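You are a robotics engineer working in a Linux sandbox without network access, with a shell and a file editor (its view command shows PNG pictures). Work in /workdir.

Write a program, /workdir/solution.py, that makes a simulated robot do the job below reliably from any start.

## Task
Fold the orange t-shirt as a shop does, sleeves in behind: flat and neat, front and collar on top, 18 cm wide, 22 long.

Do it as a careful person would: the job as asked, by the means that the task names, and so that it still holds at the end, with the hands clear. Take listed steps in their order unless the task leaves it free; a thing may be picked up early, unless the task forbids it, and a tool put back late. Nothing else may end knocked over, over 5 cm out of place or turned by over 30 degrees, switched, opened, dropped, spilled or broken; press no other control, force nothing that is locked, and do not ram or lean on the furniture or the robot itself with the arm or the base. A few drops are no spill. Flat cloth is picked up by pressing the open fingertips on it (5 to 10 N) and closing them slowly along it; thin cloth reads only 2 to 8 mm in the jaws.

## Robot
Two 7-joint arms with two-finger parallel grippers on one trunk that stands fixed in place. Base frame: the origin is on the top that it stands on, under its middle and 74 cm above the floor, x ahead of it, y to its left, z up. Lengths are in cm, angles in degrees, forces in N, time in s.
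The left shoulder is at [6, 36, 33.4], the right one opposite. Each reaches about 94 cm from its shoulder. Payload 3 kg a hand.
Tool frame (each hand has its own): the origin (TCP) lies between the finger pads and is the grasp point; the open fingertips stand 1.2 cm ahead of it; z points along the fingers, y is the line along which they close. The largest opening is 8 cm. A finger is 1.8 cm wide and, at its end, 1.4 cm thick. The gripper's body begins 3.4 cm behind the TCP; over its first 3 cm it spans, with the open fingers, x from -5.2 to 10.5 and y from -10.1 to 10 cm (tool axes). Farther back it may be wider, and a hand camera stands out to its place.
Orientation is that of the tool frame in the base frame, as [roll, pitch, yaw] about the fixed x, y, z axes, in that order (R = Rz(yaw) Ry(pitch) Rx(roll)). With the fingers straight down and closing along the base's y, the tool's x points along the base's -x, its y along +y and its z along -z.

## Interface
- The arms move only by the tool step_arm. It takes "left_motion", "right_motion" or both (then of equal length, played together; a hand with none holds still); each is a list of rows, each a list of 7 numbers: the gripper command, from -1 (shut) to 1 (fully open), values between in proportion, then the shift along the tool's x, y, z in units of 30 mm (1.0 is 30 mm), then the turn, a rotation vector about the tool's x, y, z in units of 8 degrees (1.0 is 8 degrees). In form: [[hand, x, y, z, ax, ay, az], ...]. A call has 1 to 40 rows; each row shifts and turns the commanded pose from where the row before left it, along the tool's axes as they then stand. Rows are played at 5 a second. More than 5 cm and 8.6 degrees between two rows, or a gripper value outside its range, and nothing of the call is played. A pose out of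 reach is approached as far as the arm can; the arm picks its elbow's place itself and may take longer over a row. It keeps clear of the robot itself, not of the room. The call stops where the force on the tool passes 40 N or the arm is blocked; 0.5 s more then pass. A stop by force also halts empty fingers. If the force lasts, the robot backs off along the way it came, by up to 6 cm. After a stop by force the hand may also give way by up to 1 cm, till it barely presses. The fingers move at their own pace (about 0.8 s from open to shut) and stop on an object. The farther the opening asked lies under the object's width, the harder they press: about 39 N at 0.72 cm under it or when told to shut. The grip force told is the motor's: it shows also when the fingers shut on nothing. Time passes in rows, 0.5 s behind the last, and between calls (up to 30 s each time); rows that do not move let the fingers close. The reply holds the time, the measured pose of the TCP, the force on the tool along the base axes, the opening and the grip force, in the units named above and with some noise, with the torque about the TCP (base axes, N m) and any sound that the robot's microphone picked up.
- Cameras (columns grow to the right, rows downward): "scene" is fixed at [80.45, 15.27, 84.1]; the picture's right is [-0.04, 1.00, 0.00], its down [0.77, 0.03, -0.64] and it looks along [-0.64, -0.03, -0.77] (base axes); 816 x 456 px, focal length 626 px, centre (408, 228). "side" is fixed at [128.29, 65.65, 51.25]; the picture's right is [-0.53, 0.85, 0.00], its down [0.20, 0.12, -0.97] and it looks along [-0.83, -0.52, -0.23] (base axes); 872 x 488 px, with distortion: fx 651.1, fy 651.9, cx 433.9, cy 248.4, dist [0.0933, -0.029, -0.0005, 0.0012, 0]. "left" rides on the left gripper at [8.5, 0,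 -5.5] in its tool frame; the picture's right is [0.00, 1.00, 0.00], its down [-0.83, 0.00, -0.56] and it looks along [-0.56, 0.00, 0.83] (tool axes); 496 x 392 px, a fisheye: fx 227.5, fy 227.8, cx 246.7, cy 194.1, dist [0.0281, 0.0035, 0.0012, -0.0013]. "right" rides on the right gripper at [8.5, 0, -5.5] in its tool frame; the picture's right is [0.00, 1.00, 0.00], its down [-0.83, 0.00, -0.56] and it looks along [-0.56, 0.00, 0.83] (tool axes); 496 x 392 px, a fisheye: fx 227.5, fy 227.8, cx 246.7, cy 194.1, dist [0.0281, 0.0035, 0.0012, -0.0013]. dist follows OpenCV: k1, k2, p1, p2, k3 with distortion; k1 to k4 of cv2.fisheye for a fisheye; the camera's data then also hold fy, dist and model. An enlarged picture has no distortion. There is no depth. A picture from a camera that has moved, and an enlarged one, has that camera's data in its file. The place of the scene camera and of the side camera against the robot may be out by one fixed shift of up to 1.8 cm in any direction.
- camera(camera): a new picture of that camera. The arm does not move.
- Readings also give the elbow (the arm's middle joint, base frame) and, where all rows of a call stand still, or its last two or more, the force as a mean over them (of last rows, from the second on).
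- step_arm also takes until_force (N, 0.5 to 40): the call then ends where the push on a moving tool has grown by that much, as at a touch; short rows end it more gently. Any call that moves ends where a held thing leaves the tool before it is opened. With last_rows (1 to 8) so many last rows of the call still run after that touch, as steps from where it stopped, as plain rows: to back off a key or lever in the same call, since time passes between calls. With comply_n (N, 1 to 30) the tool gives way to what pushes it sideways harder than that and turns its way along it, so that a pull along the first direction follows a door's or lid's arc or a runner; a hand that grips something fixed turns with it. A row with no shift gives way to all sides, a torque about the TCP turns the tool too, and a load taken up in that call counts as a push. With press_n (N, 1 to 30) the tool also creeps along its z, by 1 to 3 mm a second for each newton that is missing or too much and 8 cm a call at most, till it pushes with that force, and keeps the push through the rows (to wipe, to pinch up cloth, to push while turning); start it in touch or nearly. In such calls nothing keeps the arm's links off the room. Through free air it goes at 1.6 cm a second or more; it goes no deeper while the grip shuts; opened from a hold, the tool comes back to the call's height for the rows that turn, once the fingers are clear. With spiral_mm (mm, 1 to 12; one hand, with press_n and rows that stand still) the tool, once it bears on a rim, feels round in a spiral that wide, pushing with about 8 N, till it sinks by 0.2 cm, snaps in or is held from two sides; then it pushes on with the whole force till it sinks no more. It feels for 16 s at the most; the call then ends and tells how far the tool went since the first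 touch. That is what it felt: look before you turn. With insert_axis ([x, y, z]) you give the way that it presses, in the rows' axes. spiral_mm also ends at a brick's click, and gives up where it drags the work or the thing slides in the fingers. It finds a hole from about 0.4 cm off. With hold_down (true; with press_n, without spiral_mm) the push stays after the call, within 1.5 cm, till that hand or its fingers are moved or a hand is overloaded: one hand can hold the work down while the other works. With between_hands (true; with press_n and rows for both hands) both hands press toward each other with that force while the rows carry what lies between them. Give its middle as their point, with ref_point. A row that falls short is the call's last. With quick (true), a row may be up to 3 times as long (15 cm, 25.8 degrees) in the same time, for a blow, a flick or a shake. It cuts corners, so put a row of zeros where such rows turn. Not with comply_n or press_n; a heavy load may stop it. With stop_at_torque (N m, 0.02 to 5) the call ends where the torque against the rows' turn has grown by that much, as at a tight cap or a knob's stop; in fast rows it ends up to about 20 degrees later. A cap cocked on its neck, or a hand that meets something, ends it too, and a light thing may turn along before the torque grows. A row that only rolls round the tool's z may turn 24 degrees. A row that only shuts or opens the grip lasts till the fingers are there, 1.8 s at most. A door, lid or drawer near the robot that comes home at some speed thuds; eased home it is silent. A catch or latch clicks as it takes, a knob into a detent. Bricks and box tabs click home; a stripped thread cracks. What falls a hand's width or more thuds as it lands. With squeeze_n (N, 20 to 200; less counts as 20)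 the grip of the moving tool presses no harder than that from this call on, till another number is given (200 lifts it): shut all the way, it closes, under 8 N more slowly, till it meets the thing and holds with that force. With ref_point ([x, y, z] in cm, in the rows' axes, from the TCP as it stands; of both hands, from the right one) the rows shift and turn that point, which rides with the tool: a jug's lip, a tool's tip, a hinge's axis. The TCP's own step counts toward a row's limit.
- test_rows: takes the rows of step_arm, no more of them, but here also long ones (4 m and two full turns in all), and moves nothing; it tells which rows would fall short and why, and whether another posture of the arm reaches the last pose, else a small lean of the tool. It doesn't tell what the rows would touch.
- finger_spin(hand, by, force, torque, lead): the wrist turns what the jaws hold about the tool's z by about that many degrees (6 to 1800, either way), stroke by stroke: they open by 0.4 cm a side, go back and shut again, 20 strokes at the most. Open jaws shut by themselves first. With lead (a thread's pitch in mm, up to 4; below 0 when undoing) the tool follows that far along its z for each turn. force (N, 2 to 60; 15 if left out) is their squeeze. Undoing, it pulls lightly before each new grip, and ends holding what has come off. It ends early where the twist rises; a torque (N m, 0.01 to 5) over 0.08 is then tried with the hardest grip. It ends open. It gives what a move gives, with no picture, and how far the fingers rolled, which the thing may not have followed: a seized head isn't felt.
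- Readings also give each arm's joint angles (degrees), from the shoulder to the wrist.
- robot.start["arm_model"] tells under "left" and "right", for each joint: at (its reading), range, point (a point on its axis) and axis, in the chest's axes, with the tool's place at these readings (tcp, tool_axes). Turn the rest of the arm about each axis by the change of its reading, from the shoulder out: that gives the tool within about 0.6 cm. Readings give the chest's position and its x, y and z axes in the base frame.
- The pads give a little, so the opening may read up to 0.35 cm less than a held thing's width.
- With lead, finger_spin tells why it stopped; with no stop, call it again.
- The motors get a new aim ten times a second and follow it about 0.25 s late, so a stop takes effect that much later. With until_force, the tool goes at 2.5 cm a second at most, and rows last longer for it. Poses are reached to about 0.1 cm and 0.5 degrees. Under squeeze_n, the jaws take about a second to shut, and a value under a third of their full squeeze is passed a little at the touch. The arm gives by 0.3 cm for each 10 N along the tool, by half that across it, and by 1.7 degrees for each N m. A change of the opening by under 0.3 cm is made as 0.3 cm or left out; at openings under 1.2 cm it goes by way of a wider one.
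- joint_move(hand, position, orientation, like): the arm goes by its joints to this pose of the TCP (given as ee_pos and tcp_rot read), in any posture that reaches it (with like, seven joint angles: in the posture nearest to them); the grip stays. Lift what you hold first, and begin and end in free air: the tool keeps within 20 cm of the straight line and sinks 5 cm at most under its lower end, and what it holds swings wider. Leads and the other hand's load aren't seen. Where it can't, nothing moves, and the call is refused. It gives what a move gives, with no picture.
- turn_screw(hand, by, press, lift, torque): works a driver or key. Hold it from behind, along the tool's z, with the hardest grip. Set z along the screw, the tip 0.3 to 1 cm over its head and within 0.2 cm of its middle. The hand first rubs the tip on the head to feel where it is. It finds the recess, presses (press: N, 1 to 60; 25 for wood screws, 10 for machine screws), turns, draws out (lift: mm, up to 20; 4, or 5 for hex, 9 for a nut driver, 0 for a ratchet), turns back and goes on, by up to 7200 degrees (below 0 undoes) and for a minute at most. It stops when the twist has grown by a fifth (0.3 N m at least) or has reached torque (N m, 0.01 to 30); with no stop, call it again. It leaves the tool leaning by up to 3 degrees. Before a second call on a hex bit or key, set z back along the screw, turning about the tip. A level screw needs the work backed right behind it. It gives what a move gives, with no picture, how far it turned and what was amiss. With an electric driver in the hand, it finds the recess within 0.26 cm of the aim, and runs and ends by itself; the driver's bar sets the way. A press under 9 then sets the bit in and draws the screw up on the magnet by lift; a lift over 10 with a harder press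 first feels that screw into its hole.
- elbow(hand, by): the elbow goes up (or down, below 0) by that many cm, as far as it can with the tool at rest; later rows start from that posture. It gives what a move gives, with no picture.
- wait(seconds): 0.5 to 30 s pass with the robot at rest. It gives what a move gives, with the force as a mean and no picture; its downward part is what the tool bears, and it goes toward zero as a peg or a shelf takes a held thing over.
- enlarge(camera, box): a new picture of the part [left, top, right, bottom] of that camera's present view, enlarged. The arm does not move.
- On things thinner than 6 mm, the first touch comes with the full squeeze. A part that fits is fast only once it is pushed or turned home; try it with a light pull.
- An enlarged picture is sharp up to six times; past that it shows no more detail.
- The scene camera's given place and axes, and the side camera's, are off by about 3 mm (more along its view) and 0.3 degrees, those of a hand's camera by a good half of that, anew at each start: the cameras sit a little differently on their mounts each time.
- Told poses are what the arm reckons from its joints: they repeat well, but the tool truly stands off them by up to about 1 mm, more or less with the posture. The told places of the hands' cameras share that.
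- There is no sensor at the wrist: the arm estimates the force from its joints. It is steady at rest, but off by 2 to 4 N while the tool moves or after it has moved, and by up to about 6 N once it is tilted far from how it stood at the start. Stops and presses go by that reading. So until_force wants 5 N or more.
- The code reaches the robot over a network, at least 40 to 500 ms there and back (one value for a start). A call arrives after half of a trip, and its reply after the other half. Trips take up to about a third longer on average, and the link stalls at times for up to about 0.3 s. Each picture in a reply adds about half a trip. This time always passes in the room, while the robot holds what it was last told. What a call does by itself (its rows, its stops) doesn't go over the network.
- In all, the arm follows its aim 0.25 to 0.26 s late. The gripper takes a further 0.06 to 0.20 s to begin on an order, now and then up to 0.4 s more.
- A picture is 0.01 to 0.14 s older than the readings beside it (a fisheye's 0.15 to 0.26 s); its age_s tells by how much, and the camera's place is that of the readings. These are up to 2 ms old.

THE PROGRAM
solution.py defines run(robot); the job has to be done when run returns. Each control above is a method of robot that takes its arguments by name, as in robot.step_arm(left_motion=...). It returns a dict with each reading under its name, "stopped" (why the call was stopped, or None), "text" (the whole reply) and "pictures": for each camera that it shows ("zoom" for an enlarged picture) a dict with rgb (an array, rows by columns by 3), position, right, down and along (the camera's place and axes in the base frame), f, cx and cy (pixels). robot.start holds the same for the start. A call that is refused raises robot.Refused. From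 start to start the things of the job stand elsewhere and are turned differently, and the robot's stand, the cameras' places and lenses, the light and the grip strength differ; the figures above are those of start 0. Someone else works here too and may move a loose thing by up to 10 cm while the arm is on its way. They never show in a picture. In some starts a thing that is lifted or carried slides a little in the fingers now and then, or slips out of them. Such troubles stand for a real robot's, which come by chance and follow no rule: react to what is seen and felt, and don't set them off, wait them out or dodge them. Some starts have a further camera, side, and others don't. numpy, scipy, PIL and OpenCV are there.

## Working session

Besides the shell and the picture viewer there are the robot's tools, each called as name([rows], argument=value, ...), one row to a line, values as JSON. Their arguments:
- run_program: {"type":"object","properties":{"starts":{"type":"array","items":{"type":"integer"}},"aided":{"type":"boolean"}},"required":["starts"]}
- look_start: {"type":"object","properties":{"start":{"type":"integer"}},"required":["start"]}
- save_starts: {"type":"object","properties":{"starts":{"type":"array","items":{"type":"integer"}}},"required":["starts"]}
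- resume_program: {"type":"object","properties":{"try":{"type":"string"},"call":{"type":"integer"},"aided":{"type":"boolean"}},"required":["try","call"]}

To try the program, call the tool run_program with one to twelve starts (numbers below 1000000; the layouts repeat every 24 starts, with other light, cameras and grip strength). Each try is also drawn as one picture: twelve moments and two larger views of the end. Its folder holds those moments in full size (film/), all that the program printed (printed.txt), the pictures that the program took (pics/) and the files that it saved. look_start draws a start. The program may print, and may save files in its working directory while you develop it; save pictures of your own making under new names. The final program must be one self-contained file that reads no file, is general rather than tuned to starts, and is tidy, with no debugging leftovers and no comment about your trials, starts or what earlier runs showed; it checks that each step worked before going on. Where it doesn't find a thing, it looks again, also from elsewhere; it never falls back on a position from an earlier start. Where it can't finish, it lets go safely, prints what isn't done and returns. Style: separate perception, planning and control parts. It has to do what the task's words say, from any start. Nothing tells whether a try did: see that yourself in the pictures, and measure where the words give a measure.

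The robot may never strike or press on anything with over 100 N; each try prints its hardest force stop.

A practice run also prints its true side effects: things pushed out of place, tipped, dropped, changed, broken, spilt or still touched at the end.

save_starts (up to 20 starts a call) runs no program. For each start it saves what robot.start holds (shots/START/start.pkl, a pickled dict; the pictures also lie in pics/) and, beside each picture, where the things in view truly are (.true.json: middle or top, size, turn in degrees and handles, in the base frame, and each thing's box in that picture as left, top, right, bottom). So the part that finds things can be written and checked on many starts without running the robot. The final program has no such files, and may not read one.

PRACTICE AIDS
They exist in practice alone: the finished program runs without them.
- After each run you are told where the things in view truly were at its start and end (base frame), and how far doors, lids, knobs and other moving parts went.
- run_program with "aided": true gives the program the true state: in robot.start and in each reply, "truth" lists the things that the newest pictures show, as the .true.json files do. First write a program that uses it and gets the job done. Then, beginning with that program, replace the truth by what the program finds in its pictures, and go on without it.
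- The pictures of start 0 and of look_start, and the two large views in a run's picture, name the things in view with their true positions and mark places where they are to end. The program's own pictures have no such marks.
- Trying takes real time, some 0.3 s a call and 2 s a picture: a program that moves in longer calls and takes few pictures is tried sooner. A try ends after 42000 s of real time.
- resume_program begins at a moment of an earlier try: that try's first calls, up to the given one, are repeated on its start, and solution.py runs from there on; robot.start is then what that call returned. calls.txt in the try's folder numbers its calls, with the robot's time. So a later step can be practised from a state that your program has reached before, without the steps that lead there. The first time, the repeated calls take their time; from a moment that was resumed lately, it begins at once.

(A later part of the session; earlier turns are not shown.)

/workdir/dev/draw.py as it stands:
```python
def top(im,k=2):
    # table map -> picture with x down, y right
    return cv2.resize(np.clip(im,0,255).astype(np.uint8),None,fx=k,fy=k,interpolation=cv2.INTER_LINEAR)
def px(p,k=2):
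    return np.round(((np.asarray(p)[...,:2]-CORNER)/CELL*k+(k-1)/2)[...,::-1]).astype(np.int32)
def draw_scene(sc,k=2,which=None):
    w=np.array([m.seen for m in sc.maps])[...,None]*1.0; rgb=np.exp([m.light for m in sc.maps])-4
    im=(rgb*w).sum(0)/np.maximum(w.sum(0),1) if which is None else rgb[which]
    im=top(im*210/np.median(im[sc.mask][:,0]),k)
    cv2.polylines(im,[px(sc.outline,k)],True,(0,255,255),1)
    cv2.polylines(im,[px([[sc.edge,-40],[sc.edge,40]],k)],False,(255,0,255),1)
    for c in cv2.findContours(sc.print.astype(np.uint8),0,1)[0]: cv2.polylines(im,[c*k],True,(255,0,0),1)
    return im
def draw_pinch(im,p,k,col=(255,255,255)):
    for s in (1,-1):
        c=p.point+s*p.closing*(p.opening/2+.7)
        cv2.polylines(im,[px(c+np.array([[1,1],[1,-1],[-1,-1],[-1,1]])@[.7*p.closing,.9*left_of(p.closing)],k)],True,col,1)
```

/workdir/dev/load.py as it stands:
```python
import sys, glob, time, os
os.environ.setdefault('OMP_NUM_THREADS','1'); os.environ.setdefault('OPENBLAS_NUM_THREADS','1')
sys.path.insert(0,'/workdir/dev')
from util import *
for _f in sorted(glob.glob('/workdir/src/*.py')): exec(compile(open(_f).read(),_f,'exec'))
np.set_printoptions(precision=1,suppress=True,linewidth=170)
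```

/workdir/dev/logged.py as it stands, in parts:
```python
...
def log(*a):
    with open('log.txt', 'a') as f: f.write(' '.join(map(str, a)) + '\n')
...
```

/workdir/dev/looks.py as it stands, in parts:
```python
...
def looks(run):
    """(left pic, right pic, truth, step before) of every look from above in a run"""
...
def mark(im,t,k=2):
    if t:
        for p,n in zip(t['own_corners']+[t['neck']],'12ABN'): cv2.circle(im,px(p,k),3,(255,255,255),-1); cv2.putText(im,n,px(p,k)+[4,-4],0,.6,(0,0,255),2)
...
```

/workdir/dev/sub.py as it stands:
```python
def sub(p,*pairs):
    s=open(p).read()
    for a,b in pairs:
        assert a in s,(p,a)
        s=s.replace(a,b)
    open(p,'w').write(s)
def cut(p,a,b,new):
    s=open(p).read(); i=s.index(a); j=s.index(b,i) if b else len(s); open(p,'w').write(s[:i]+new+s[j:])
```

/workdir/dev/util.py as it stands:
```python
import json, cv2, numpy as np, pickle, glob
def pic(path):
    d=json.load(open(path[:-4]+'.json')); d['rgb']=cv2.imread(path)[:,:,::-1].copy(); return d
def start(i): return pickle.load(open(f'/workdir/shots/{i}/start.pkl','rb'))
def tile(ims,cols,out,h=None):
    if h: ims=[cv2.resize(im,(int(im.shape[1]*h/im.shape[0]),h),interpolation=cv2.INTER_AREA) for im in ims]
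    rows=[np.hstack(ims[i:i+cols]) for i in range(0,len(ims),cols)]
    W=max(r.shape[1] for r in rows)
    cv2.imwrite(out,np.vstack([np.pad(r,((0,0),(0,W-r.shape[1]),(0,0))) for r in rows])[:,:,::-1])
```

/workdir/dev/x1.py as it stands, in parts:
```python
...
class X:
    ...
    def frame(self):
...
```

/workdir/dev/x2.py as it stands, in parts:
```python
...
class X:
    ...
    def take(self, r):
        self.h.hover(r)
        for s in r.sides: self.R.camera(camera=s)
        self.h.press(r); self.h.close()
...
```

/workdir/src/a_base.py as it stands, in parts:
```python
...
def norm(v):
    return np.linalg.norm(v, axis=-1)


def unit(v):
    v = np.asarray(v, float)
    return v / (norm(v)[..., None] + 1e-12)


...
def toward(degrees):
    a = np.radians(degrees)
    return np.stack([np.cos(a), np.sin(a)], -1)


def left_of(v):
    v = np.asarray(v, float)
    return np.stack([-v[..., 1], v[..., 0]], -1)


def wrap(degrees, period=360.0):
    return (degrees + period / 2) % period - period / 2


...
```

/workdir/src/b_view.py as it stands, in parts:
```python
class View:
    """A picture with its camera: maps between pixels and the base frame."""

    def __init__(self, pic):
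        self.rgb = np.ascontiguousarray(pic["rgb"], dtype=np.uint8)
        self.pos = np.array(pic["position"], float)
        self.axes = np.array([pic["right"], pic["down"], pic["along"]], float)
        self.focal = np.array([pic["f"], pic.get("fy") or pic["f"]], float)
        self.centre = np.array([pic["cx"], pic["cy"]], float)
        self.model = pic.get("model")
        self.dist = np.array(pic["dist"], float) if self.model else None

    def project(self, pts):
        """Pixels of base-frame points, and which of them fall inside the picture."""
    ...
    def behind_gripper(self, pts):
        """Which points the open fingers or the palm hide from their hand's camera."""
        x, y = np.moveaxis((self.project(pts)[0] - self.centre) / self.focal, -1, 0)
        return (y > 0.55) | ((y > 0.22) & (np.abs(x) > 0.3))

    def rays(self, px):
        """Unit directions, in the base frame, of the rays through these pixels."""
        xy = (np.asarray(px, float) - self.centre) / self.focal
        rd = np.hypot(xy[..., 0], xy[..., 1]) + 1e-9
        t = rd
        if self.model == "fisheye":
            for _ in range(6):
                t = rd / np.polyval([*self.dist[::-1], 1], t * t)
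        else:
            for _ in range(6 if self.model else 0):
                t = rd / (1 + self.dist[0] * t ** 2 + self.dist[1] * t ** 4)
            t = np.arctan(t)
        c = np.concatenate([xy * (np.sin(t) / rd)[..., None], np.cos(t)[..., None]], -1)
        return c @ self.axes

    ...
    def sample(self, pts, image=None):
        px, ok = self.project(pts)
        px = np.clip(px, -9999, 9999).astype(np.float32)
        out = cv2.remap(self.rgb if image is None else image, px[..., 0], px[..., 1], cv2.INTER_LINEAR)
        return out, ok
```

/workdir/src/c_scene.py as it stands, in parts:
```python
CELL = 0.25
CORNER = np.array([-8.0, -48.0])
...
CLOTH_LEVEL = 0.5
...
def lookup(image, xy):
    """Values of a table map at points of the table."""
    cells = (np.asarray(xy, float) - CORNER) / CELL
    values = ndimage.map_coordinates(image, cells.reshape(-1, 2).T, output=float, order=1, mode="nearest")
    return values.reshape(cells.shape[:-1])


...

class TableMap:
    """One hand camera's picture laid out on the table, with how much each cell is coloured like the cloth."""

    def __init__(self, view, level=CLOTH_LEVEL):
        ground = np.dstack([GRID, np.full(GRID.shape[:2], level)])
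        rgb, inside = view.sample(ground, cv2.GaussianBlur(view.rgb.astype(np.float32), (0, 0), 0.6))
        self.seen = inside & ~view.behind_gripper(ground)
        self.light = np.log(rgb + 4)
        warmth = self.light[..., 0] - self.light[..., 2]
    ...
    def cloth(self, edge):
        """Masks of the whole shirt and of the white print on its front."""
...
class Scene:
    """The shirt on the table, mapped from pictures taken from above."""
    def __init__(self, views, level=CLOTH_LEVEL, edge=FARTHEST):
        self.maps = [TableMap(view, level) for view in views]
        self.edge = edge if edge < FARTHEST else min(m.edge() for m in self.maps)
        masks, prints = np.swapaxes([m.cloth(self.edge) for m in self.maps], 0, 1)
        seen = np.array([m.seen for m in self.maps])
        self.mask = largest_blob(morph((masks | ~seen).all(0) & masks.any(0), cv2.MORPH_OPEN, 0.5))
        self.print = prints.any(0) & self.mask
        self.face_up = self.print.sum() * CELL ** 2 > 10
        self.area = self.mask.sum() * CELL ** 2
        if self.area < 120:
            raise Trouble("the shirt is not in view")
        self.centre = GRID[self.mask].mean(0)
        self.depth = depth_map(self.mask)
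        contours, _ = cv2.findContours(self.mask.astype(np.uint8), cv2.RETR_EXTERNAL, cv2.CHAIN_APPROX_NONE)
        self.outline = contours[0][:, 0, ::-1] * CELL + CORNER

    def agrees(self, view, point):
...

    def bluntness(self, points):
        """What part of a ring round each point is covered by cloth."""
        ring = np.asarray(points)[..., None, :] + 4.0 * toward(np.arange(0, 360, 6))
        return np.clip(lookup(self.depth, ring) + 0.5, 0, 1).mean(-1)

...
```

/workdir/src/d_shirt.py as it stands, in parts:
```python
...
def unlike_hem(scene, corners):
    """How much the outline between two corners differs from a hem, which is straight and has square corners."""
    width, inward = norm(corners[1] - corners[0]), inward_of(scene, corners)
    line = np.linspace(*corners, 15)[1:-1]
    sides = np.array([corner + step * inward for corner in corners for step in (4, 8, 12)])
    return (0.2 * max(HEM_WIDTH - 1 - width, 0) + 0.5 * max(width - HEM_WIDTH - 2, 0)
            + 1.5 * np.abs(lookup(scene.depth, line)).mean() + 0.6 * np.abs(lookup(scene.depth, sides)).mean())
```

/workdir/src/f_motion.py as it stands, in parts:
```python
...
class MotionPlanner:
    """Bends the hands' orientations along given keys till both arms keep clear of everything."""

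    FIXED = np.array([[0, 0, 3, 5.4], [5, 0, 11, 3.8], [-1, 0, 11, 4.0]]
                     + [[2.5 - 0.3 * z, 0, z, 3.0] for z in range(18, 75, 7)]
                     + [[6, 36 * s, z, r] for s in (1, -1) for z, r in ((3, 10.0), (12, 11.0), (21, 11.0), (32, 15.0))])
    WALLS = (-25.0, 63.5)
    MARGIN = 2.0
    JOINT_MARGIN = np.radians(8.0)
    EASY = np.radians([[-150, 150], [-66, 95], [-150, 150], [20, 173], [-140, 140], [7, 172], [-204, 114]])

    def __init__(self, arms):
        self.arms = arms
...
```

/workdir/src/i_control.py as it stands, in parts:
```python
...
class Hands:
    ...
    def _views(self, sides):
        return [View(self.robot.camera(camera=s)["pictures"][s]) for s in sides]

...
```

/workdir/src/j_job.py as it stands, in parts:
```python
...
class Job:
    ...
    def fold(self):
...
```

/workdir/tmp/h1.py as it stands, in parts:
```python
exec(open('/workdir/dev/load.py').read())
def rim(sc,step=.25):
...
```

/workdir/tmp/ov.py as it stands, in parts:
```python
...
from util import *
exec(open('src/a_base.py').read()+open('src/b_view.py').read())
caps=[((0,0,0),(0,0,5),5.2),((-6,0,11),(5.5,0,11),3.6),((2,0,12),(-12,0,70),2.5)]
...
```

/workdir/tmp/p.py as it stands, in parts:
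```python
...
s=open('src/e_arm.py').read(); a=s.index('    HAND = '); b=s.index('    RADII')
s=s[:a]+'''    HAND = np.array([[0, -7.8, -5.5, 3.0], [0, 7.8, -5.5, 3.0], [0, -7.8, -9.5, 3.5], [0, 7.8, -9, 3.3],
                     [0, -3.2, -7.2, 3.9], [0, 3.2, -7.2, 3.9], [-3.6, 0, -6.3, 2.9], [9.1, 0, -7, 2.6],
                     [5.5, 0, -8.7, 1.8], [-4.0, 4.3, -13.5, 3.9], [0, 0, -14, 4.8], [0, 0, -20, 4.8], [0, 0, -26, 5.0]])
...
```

View /workdir/tmp/s.jpg

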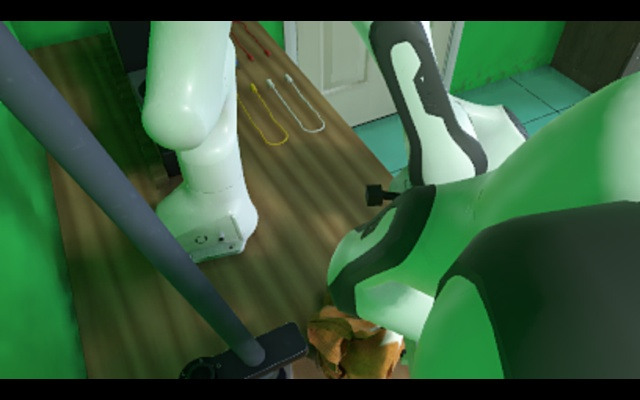

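```bash
cd /workdir && python3 - <<'E'
exec(open('/workdir/dev/load.py').read())
ims=[]
for i in range(24):
    st=start(i)['pictures']; F=MotionPlanner.FIXED[:12]
    v=max((View(st[k]) for k in ('side','scene') if k in st),key=lambda v:v.project(F[:,:3])[1].sum()); im=v.rgb.copy(); P,ok=v.project(F[:,:3])
    for p,f in zip(P[ok],F[ok]): cv2.circle(im,p.astype(int),int(f[3]*v.focal[0]/((f[:3]-v.pos)@v.axes[2])),(255,0,0),1)
    h,w=im.shape[:2]; c=int(np.clip(P[ok][:,0].mean() if ok.any() else 0,h*.3,w-h*.3)); im=cv2.resize(im[:,max(c-int(h*.3),0):c+int(h*.3)],(198,330),interpolation=cv2.INTER_AREA); cv2.putText(im,str(i),(4,16),0,.6,(255,255,0),2); ims.append(im)
tile(ims,8,'/workdir/tmp/s.jpg')
E
```

```text
(no output)
```

View /workdir/tmp/s.jpg

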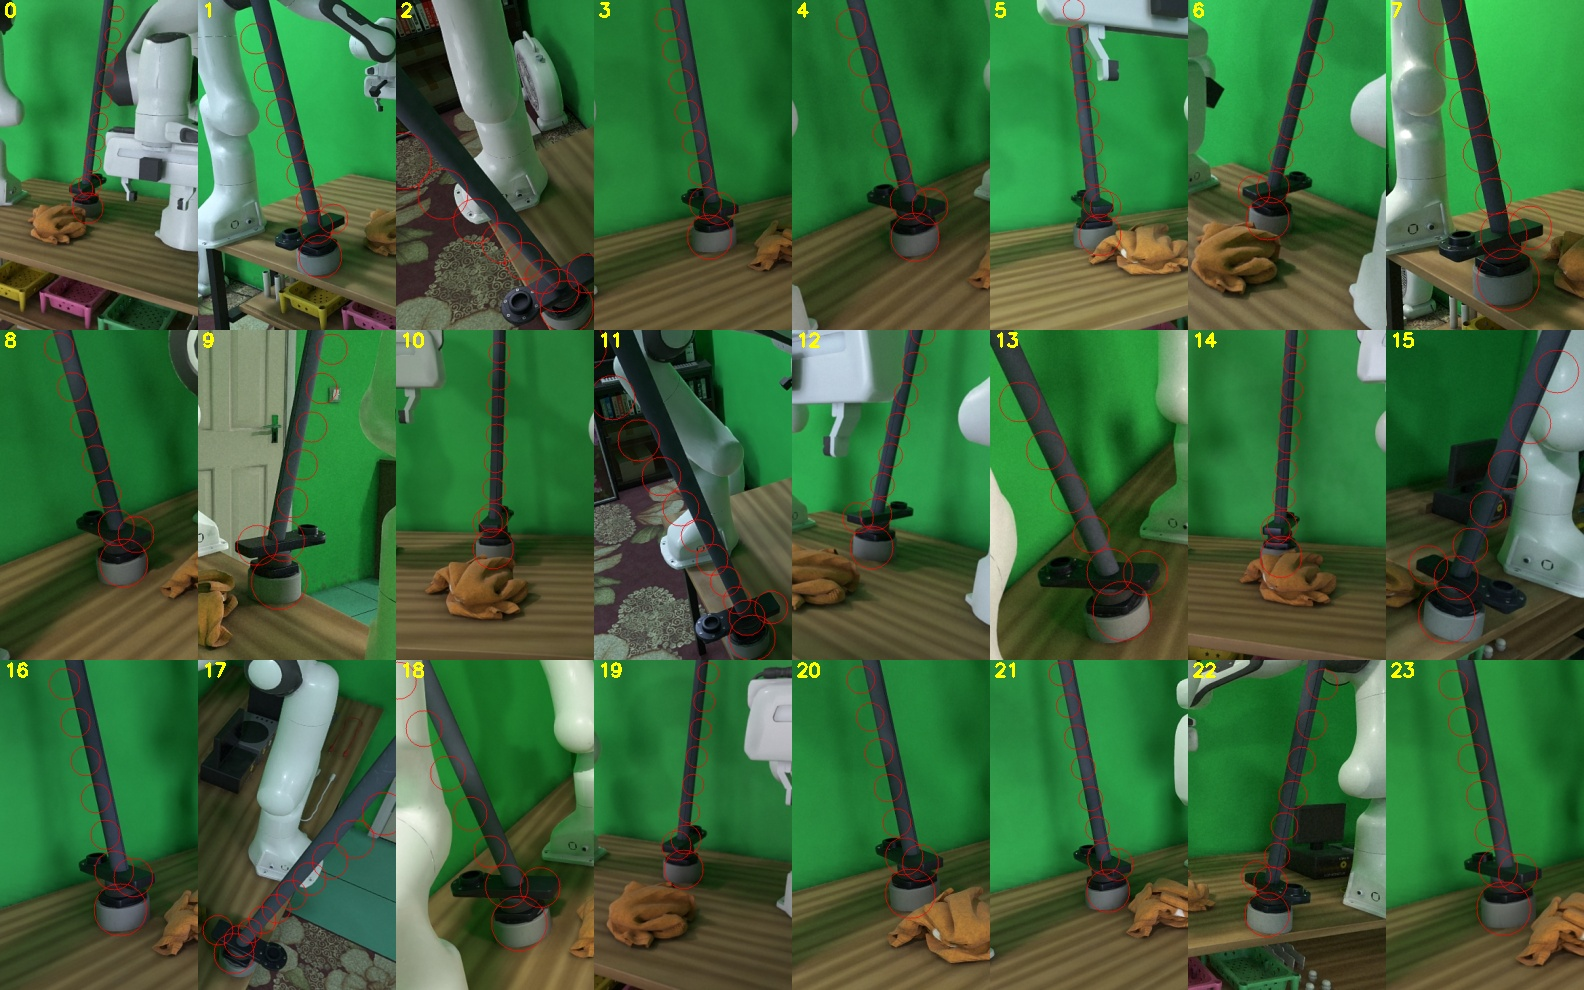

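```bash
cd /workdir && sed -i 's/\[\[2.5 - 0.3 \* z, 0, z, 3.0\]/[[2.6 - 0.26 * z, 0, z, 3.0]/' src/f_motion.py && python3 -c "
import cv2,numpy as np
ims=[cv2.resize(cv2.imread('runs/011_start41/pics/'+f)[60:310,120:380],None,fx=2,fy=2,interpolation=cv2.INTER_CUBIC) for f in ('029_left.png','030_right.png','076_left.png')]
cv2.imwrite('tmp/s.jpg',np.hstack(ims))"; cat runs/011_start41/pics/073_zoom.json; cat tmp/p1.py tmp/m3.py
```

```text
{"position": [33.1, 23.37, 41.51], "right": [1.0, -0.0017, 0.0033], "down": [-0.0033, -0.8257, 0.5642], "along": [0.0018, -0.5642, -0.8257], "f": 261.5, "cx": 249.5, "cy": 360.9, "age_s": 0.197}__name__='x'
exec(open('/workdir/dev/looks.py').read())
ims=[]
for run in sorted(glob.glob('/workdir/runs/'+sys.argv[1])):
    for a,b,t,st,n in looks(run)[1:]:
        try: sc=Scene([View(pic(a)),View(pic(b))])
        except Trouble: continue
        if sc.area<450: continue
        P=np.array(t['own_corners'])[:2,:2]; t0=time.time(); sh=find_shirt(sc,toward(90*np.sign(t['neck'][1]-P[:,1].mean())*(1 if 'hem' in st else -1))); dt=time.time()-t0
        prs=sorted(((unlike_hem(sc,c),c) for c in itertools.combinations(sc.tips(),2) if norm(c[0]-c[1])>14),key=lambda x:x[0])
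        ishem=lambda c:min(norm(np.array(c)-P).max(),norm(np.array(c)[::-1]-P).max())<4
        core=sh.place(np.mgrid[-9:9.1,3:41].reshape(2,-1).T)
        print(run[-11:],n,st[:6].ljust(6),f'A={sc.area:.0f} star={sc.print.sum()*CELL**2:.0f} mis={sh.misfit:.2f} gaps',sh.gaps(sc),'OK' if norm(sh.hem-P.mean(0))<5 else '--',' '.join(f"{v:.1f}{'*'*int(ishem(c))}" for v,c in prs[:4]))
        im=draw_scene(sc); mark(im,t)
        for p in px(sh.place(sh.rim())): cv2.circle(im,p,1,(255,255,255),-1)
        if prs: cv2.polylines(im,[px(np.array(prs[0][1]))],False,(0,255,0),2)
        im=im[70:530,110:660].copy(); cv2.putText(im,f'{run[-11:]} #{n} {sh.misfit:.1f}',(4,22),0,.8,(255,255,0),2); ims.append(im)
print(dt); tile(ims[:25],5,'/workdir/tmp/s.jpg',255)
exec(open('/workdir/dev/mock.py').read()); exec(open('/workdir/dev/why.py').read()); log=print
if not os.environ.get('WHY'): MotionPlanner.plan=_plan
exec(os.environ.get('PRE',''))
class J(Job):
    def step(s,spots,routes,carry=None):
        h=s.hands; M=h.robot; old=h.reach; got=[]
        def reach(*a):
            t=time.time(); r=old(*a); got.append(r)
            print('  ',[p[0].point.round().tolist() for p in spots],f'{time.time()-t:.0f}s',r and (''.join(k[0] for k in r.sides),round(r.motion.cost),round(float(r.motion.breach),1),[round(p.cost) for p in r.pinches],[r.motion.states[k][[1,-1],3:].round().astype(int).ravel().tolist() for k in r.sides],r.route[-1].tips[:,:2].round().tolist()),flush=True); return r
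        h.reach=reach; route=Job.step(s,spots,routes,carry); h.reach=old
        if not route: return route
        if os.environ.get('ONE'): raise GiveUp('one')
        d=last_way(route); mid=route[-1].tips.mean(0)[:2]; poly,k=M.script[0]
        if carry and s.steps==1: poly=mid+np.array([[2,-15],[2,16],[-29,14],[-32,-13]])@[d,left_of(d)]
        elif carry: poly=flat(mid+2.2*d,bearing(-d))[0]
        else:
            poly=np.concatenate([np.linspace(a,b,20) for a,b in zip(poly,np.roll(poly,-1,0))])
            c=(route[1].tips+route[-1].tips).mean(0)[:2]/2; poly=poly+(route[1].tips-route[0].tips).mean(0)[:2]; u=(poly-c)@d; poly=poly[u>0]; u=u[u>0]; poly=poly-np.outer(u*(u<1.6),d)
        M.script=[(poly,k)]; return route
for i in map(int,sys.argv[1:]):
    print('start',i); M=Mock(i,[real_heap(i)]); j=J(M); j.edge=59.9 if i in (1,2,7,9,11,15,17,22) else 40.1 if i==0 else 45
    try: j.look(); print(j.fold(),'sim',round(M.t),'held',round(M.held))
    except (Trouble,GiveUp) as e: print('  END',e)
```

View /workdir/tmp/s.jpg

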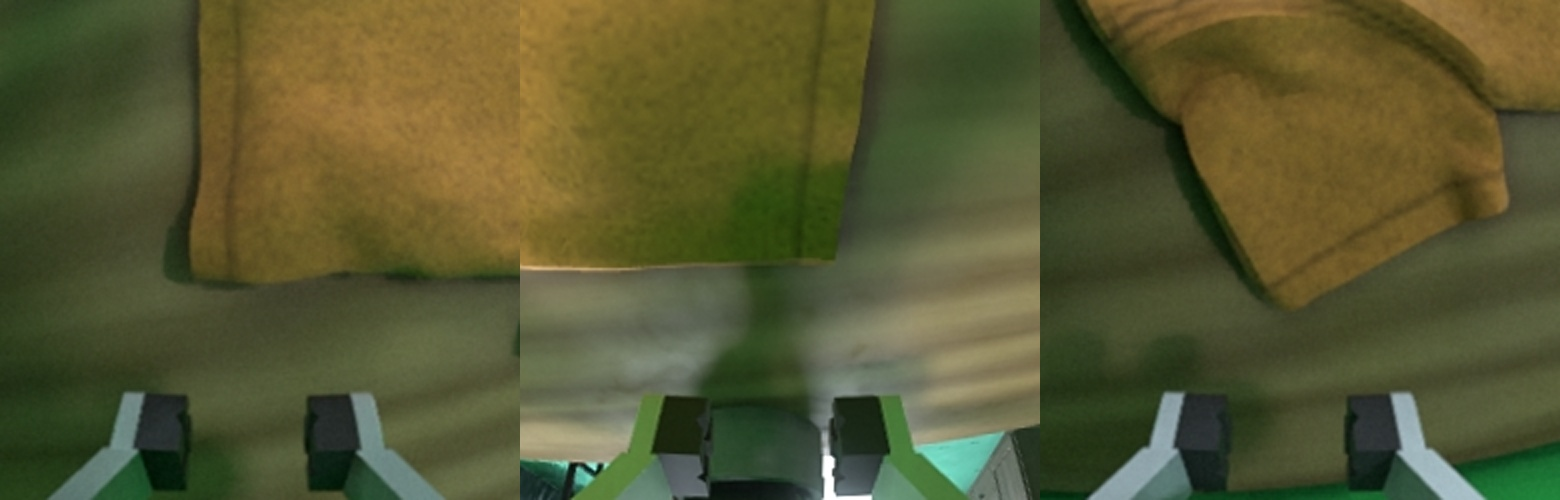

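```bash
cd /workdir && python3 - <<'E'
exec(open('dev/sub.py').read())
p='src/c_scene.py'
sub(p,("""class TableMap:""",'''def trace(mask):
    """Points round the mask's outline, one cell apart."""
    contours, _ = cv2.findContours(mask.astype(np.uint8), cv2.RETR_EXTERNAL, cv2.CHAIN_APPROX_NONE)
    ring = smoothed(contours[0][:, 0, ::-1] * CELL + CORNER, 0.2)
    ring = np.vstack([ring, ring[:1]])
    walked = np.r_[0, np.cumsum(norm(np.diff(ring, axis=0)))]
    return np.column_stack([np.interp(np.arange(0, walked[-1], CELL), walked, c) for c in ring.T])


def smoothed(values, length, order=0):
    """Values along an outline, averaged over about that length."""
    return ndimage.gaussian_filter1d(np.asarray(values, float), length / CELL, axis=0, order=order, mode="wrap")


def stitch_contrast(view, outline, normals):
    """How dark a line runs beside each point of the outline, where hem, cuffs and collar have their stitches."""
    across = np.arange(-2.5, 4.5, 0.07)
    points = smoothed(outline, 0.75)[:, None] + across[:, None] * normals[:, None]
    points = np.dstack([points, np.full(points.shape[:2], CLOTH_LEVEL)])
    rgb, inside = view.sample(points, cv2.GaussianBlur(view.rgb.astype(np.float32), (0, 0), view.focal[0] / 900))
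    seen = inside.all(1) & ~view.behind_gripper(points).any(1)
    if not seen.any():
        return np.zeros(len(outline))
    warmth = smoothed(np.log((rgb[..., 0] + 4) / (rgb[..., 2] + 4)), 0.25)
    split = (np.median(warmth[seen][:, across < -1]) + np.median(warmth[seen][:, across > 1])) / 2
    border = smoothed(np.argmin(np.cumsum((warmth[:, across < 1.7] > split) - 0.5, 1), 1), 0.25)
    rows, columns = np.mgrid[:len(outline), 11:31]
    light = ndimage.map_coordinates(np.log(rgb[..., :2].sum(-1) + 8), [rows, border[:, None] + columns], order=1)
    light = smoothed(ndimage.gaussian_filter1d(light, 0.7), 0.4)
    dips = ndimage.maximum_filter1d(np.minimum(light[:, :-8], light[:, 8:]) - light[:, 4:-4], 3)
    return smoothed(np.clip(dips[:, 1:-1], -0.01, 0.07), 0.75).max(1) * seen


class TableMap:'''),
("""        contours, _ = cv2.findContours(self.mask.astype(np.uint8), cv2.RETR_EXTERNAL, cv2.CHAIN_APPROX_NONE)
        self.outline = contours[0][:, 0, ::-1] * CELL + CORNER
""",'''        self.outline = trace(self.mask)
        normals = unit(left_of(smoothed(self.outline, 0.75, order=1)))
        self.normals = normals * np.sign(lookup(self.depth, self.outline + normals).mean())
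        self.stitched = np.zeros(len(self.outline))

    def quarters(self):
        """The outline in four parts, each worth an enlarged picture."""
        halves = np.array_split(self.outline[np.argsort(self.outline[:, 1])], 2)
        return [part for half in halves for part in np.array_split(half[np.argsort(half[:, 0])], 2)]

    def read_stitches(self, views):
        """Note, from 0 to 1, where the outline is a stitched edge of the shirt rather than a fold."""
        contrast = np.max([stitch_contrast(view, self.outline, self.normals) for view in views], 0)
        self.stitched = np.clip((contrast - 0.014) / 0.022, 0, 1)

    def between(self, first, second):
        """Indices of the outline along the shorter way from one index to another."""
        steps = int(wrap(second - first, len(self.outline)))
        return (first + np.sign(steps) * np.arange(abs(steps) + 1)) % len(self.outline)

    def stitched_beside(self, index, near, far):
        """How much of the outline is stitched before and after an index, between two distances from it."""
        steps = np.arange(near / CELL, far / CELL).astype(int)
        return self.stitched.take([index - steps, index + steps], mode="wrap").mean(1)
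'''))
cut(p,"    def bluntness",None,'''    def bluntness(self, points, radius=4.0):
        """What part of a ring round each point is covered by cloth."""
        ring = np.asarray(points)[..., None, :] + radius * toward(np.arange(0, 360, 6))
        return np.clip(lookup(self.depth, ring) + 0.5, 0, 1).mean(-1)

    def tips(self):
        """Indices at which the outline juts out, sharpest first."""
        bluntness, found = (self.bluntness(self.outline) + self.bluntness(self.outline, 2.0)) / 2, []
        for i in np.argsort(bluntness):
            if bluntness[i] < 0.45 and (norm(self.outline[found] - self.outline[i]) > 4.5).all():
                found.append(i)
        return found
''')
sub('src/b_view.py',('''    def __init__(self, pic):
''','''    def __init__(self, pic, whole=None):
        self.whole = whole or self
'''),("x, y = np.moveaxis((self.project(pts)[0] - self.centre) / self.focal, -1, 0)","x, y = np.moveaxis((self.whole.project(pts)[0] - self.whole.centre) / self.whole.focal, -1, 0)"),
('''    def rays(self''','''    def box(self, xy, margin):
        """The part of the picture that shows these points of the table, with a margin round them."""
        around = (xy[:, None] + margin * toward(np.arange(0, 360, 45))).reshape(-1, 2)
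        px, size = self.project(np.column_stack([around, np.zeros(len(around))]))[0], self.rgb.shape[1::-1]
        return np.clip([px.min(0), px.max(0)], 0, size).astype(int).ravel().tolist()

    def rays(self'''),
('''maps between pixels and the base frame."""''','''maps between pixels and the base frame. An enlarged one is part of a `whole`."""'''))
E
cat > tmp/h2.py <<'E'
exec(open('/workdir/dev/load.py').read())
D=pickle.load(open('/workdir/tmp/l011.pkl','rb')); S=[]
for name,a,b,z,T,op in D:
    try: vs=[View(pic(a)),View(pic(b))]; sc=Scene(vs)
    except Trouble: continue
    sc.read_stitches([View(pic(z),vs[0])]); sc.maps=None; S.append((name,sc.__dict__,z,T,op))
pickle.dump(S,open('/workdir/tmp/s011.pkl','wb')); print(len(S))
E
python3 tmp/h2.py
```

```text
108
```

```bash
cd /workdir && cat > tmp/h3.py <<'E'
exec(open('/workdir/dev/load.py').read())
def scenes(f='/workdir/tmp/s011.pkl'):
    for name,d,z,T,op in pickle.load(open(f,'rb')):
        sc=Scene.__new__(Scene); sc.__dict__=d; yield name,sc,z,T,op
def label(p,T):
    d=norm(T[:,:2]-p)-[0,0,2,2,0]; return '12ABN'[d.argmin()] if d.min()<4.5 else '-'
if __name__=='__main__':
  for name,sc,z,T,op in scenes():
    if sc.area<450: continue
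    out=[]
    for i,j in itertools.combinations(sc.tips(),2):
        c=sc.outline[[i,j]]; w=norm(c[0]-c[1])
        if 17<w<35:
            true=min(norm(c-T[:2,:2]).max(),norm(c[::-1]-T[:2,:2]).max())<6.5; u=unlike_hem(sc,c); s=sc.stitched[sc.between(i,j)].mean()
            if u+5*(1-s)<7 or (true and u<5): out.append((u+5*(1-s),f"{'*'*int(true)}w{w:.0f},u{u:.1f},s{s:.1f}"))
    if out: print(name,' '.join(o[1] for o in sorted(out)[:3]),end=' | ')
E
python3 tmp/h3.py
```

```text
24:3 w30,u3.5,s0.4 | 24:9 w30,u3.4,s0.4 *w29,u1.5,s0.0 w29,u2.1,s0.1 | 24:10 *w30,u0.9,s0.5 | 24:11 *w30,u1.3,s0.0 w32,u2.0,s0.1 | 24:12 w32,u1.9,s0.0 *w21,u3.0,s0.1 | 24:13 *w21,u2.8,s0.0 | 25:3 w32,u3.1,s0.5 w28,u3.9,s0.4 | 25:4 w30,u2.1,s0.4 w28,u3.6,s0.5 | 25:5 w30,u3.2,s0.3 | 25:6 *w29,u1.7,s0.4 w33,u3.6,s0.6 w28,u4.2,s0.6 | 25:7 *w29,u1.0,s0.5 w33,u2.7,s0.4 | 26:2 w30,u3.1,s0.3 | 26:3 w32,u2.4,s0.3 | 26:4 w30,u2.8,s0.2 | 26:5 w19,u5.0,s0.6 | 26:7 w29,u1.7,s0.1 w31,u2.6,s0.3 | 26:8 w32,u2.3,s0.3 *w26,u4.3,s0.4 | 26:9 w32,u2.4,s0.3 *w25,u2.6,s0.3 w29,u3.2,s0.3 | 26:10 w31,u2.6,s0.4 *w26,u2.4,s0.3 w30,u2.7,s0.3 | 26:11 w22,u4.3,s0.9 w33,u1.7,s0.3 w17,u5.2,s1.0 | 26:12 w32,u1.5,s0.3 w22,u4.5,s0.9 w17,u5.4,s0.9 | 26:13 *w29,u2.6,s0.9 w26,u2.8,s0.2 | 26:14 *w29,u2.1,s0.9 w26,u2.9,s0.3 | 27:2 w23,u4.2,s0.8 w33,u1.6,s0.2 | 27:3 w33,u1.5,s0.1 w20,u5.3,s0.7 | 27:4 w35,u2.6,s0.3 | 27:5 w32,u1.5,s0.3 w29,u3.1,s0.5 w17,u5.0,s0.7 | 27:6 w25,u2.1,s0.4 | 27:8 w30,u2.6,s0.3 w28,u2.3,s0.2 w24,u3.0,s0.2 | 29:1 *w23,u3.1,s0.8 w27,u2.2,s0.3 w29,u2.2,s0.1 | 29:2 w34,u2.5,s0.6 w26,u3.8,s0.5 | 29:3 w32,u2.5,s0.1 *w29,u3.3,s0.3 | 29:4 w34,u2.5,s0.3 *w27,u4.2,s0.3 | 29:6 *w28,u4.7,s0.2 | 32:1 w31,u2.8,s0.3 | 32:2 *w29,u1.7,s0.4 w30,u2.2,s0.2 | 32:3 *w29,u1.2,s0.7 | 32:4 *w21,u3.0,s0.9 | 32:5 w32,u1.6,s0.1 | 32:10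 w28,u4.0,s0.5 | 34:1 w26,u2.4,s0.3 *w23,u2.7,s0.2 w27,u2.4,s0.1 | 34:2 *w24,u2.7,s0.1 | 34:3 *w29,u1.3,s0.1 w33,u2.1,s0.0 | 34:4 *w22,u3.5,s0.1 | 34:5 w35,u2.7,s0.3 | 34:15 *w30,u2.5,s0.4 | 34:17 *w26,u3.2,s0.6 *w30,u4.3,s0.4 | 35:1 w31,u1.8,s0.3 *w22,u2.5,s0.4 w29,u2.5,s0.2 | 35:2 w32,u2.3,s0.3 w26,u4.0,s0.5 w25,u4.4,s0.5 | 35:3 w31,u2.3,s0.2 | 35:4 *w28,u2.6,s0.8 | 35:5 *w26,u3.7,s0.8 w33,u3.0,s0.7 w29,u3.9,s0.8 | 35:6 w33,u2.5,s0.5 w30,u3.5,s0.5 *w27,u3.2,s0.3 | 35:7 *w24,u3.4,s0.2 | 35:9 w28,u2.8,s0.4 w32,u3.1,s0.3 | 35:10 w32,u2.4,s0.4 w28,u3.2,s0.6 w33,u1.9,s0.1 | 35:11 w35,u2.4,s0.4 w27,u3.6,s0.4 *w24,u3.4,s0.1 | 35:12 w34,u2.3,s0.4 w27,u3.5,s0.4 *w24,u3.4,s0.1 | 35:13 w35,u2.7,s0.2 *w26,u3.8,s0.1 | 35:14 w28,u2.2,s0.5 w33,u3.8,s0.5 w34,u3.8,s0.5 | 36:2 *w25,u2.6,s0.6 *w29,u3.1,s0.5 | 36:3 *w30,u0.6,s1.0 w31,u2.2,s0.1 w32,u2.0,s0.0 | 36:4 *w30,u1.7,s0.2 w30,u1.7,s0.1 | 36:5 *w30,u1.5,s0.6 *w26,u2.7,s0.7 *w29,u4.1,s0.6 | 36:7 w30,u2.1,s0.2 *w27,u3.0,s0.3 *w23,u3.6,s0.3 | 36:8 w31,u2.7,s0.2 *w24,u3.2,s0.3 *w19,u5.0,s0.4 | 36:9 w26,u3.6,s0.6 | 41:1 *w24,u1.9,s0.6 w32,u2.2,s0.1 w34,u2.1,s0.1 | 41:2 w33,u2.5,s0.5 w30,u2.4,s0.3 *w24,u3.3,s0.0 | 41:3 *w25,u2.4,s0.2 | 41:5 *w27,u3.5,s0.3 | 41:6 w33,u2.3,s0.3 | 
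```

```bash
cd /workdir && python3 - <<'E'
exec(open('/workdir/dev/looks.py').read().split("if __name__")[0])
ims=[]
for k in (1,2):
  for r in sorted(glob.glob('/workdir/runs/008_*')):
    L=looks(r)
    if len(L)<=k: continue
    a,b,t,st,n=L[k]
    try: sc=Scene([View(pic(a)),View(pic(b))]); im=draw_scene(sc,which=0 if sc.centre[1]>0 else 1)
    except Trouble: continue
    mark(im,t); im=im[70:500,130:640].copy(); cv2.putText(im,f'{r[23:]}:{k} {st}',(4,26),0,.95,(255,255,0),2); ims.append(im)
tile(ims,6,'/workdir/tmp/s.jpg',222)
E
grep -h "^WIDTH\|^STEP" runs/008_start*/log.txt | cut -c1-40 | head -0; for r in runs/008_*; do echo -n "$r "; grep -h "^WIDTH" $r/log.txt | cut -c7-11 | tr '\n' ' '; echo; done
```

```text
runs/008_start1 27.19 
runs/008_start10 45.03 
runs/008_start11 46.22 
runs/008_start12 25.64 
runs/008_start13 44.90 35.19 
runs/008_start17 28.02 32.65 
runs/008_start2 18.81 
runs/008_start3 26.16 
runs/008_start4 21.49 36.69 
runs/008_start5 45.93 28.78 
runs/008_start6 26.94 
runs/008_start8 26.75 
```

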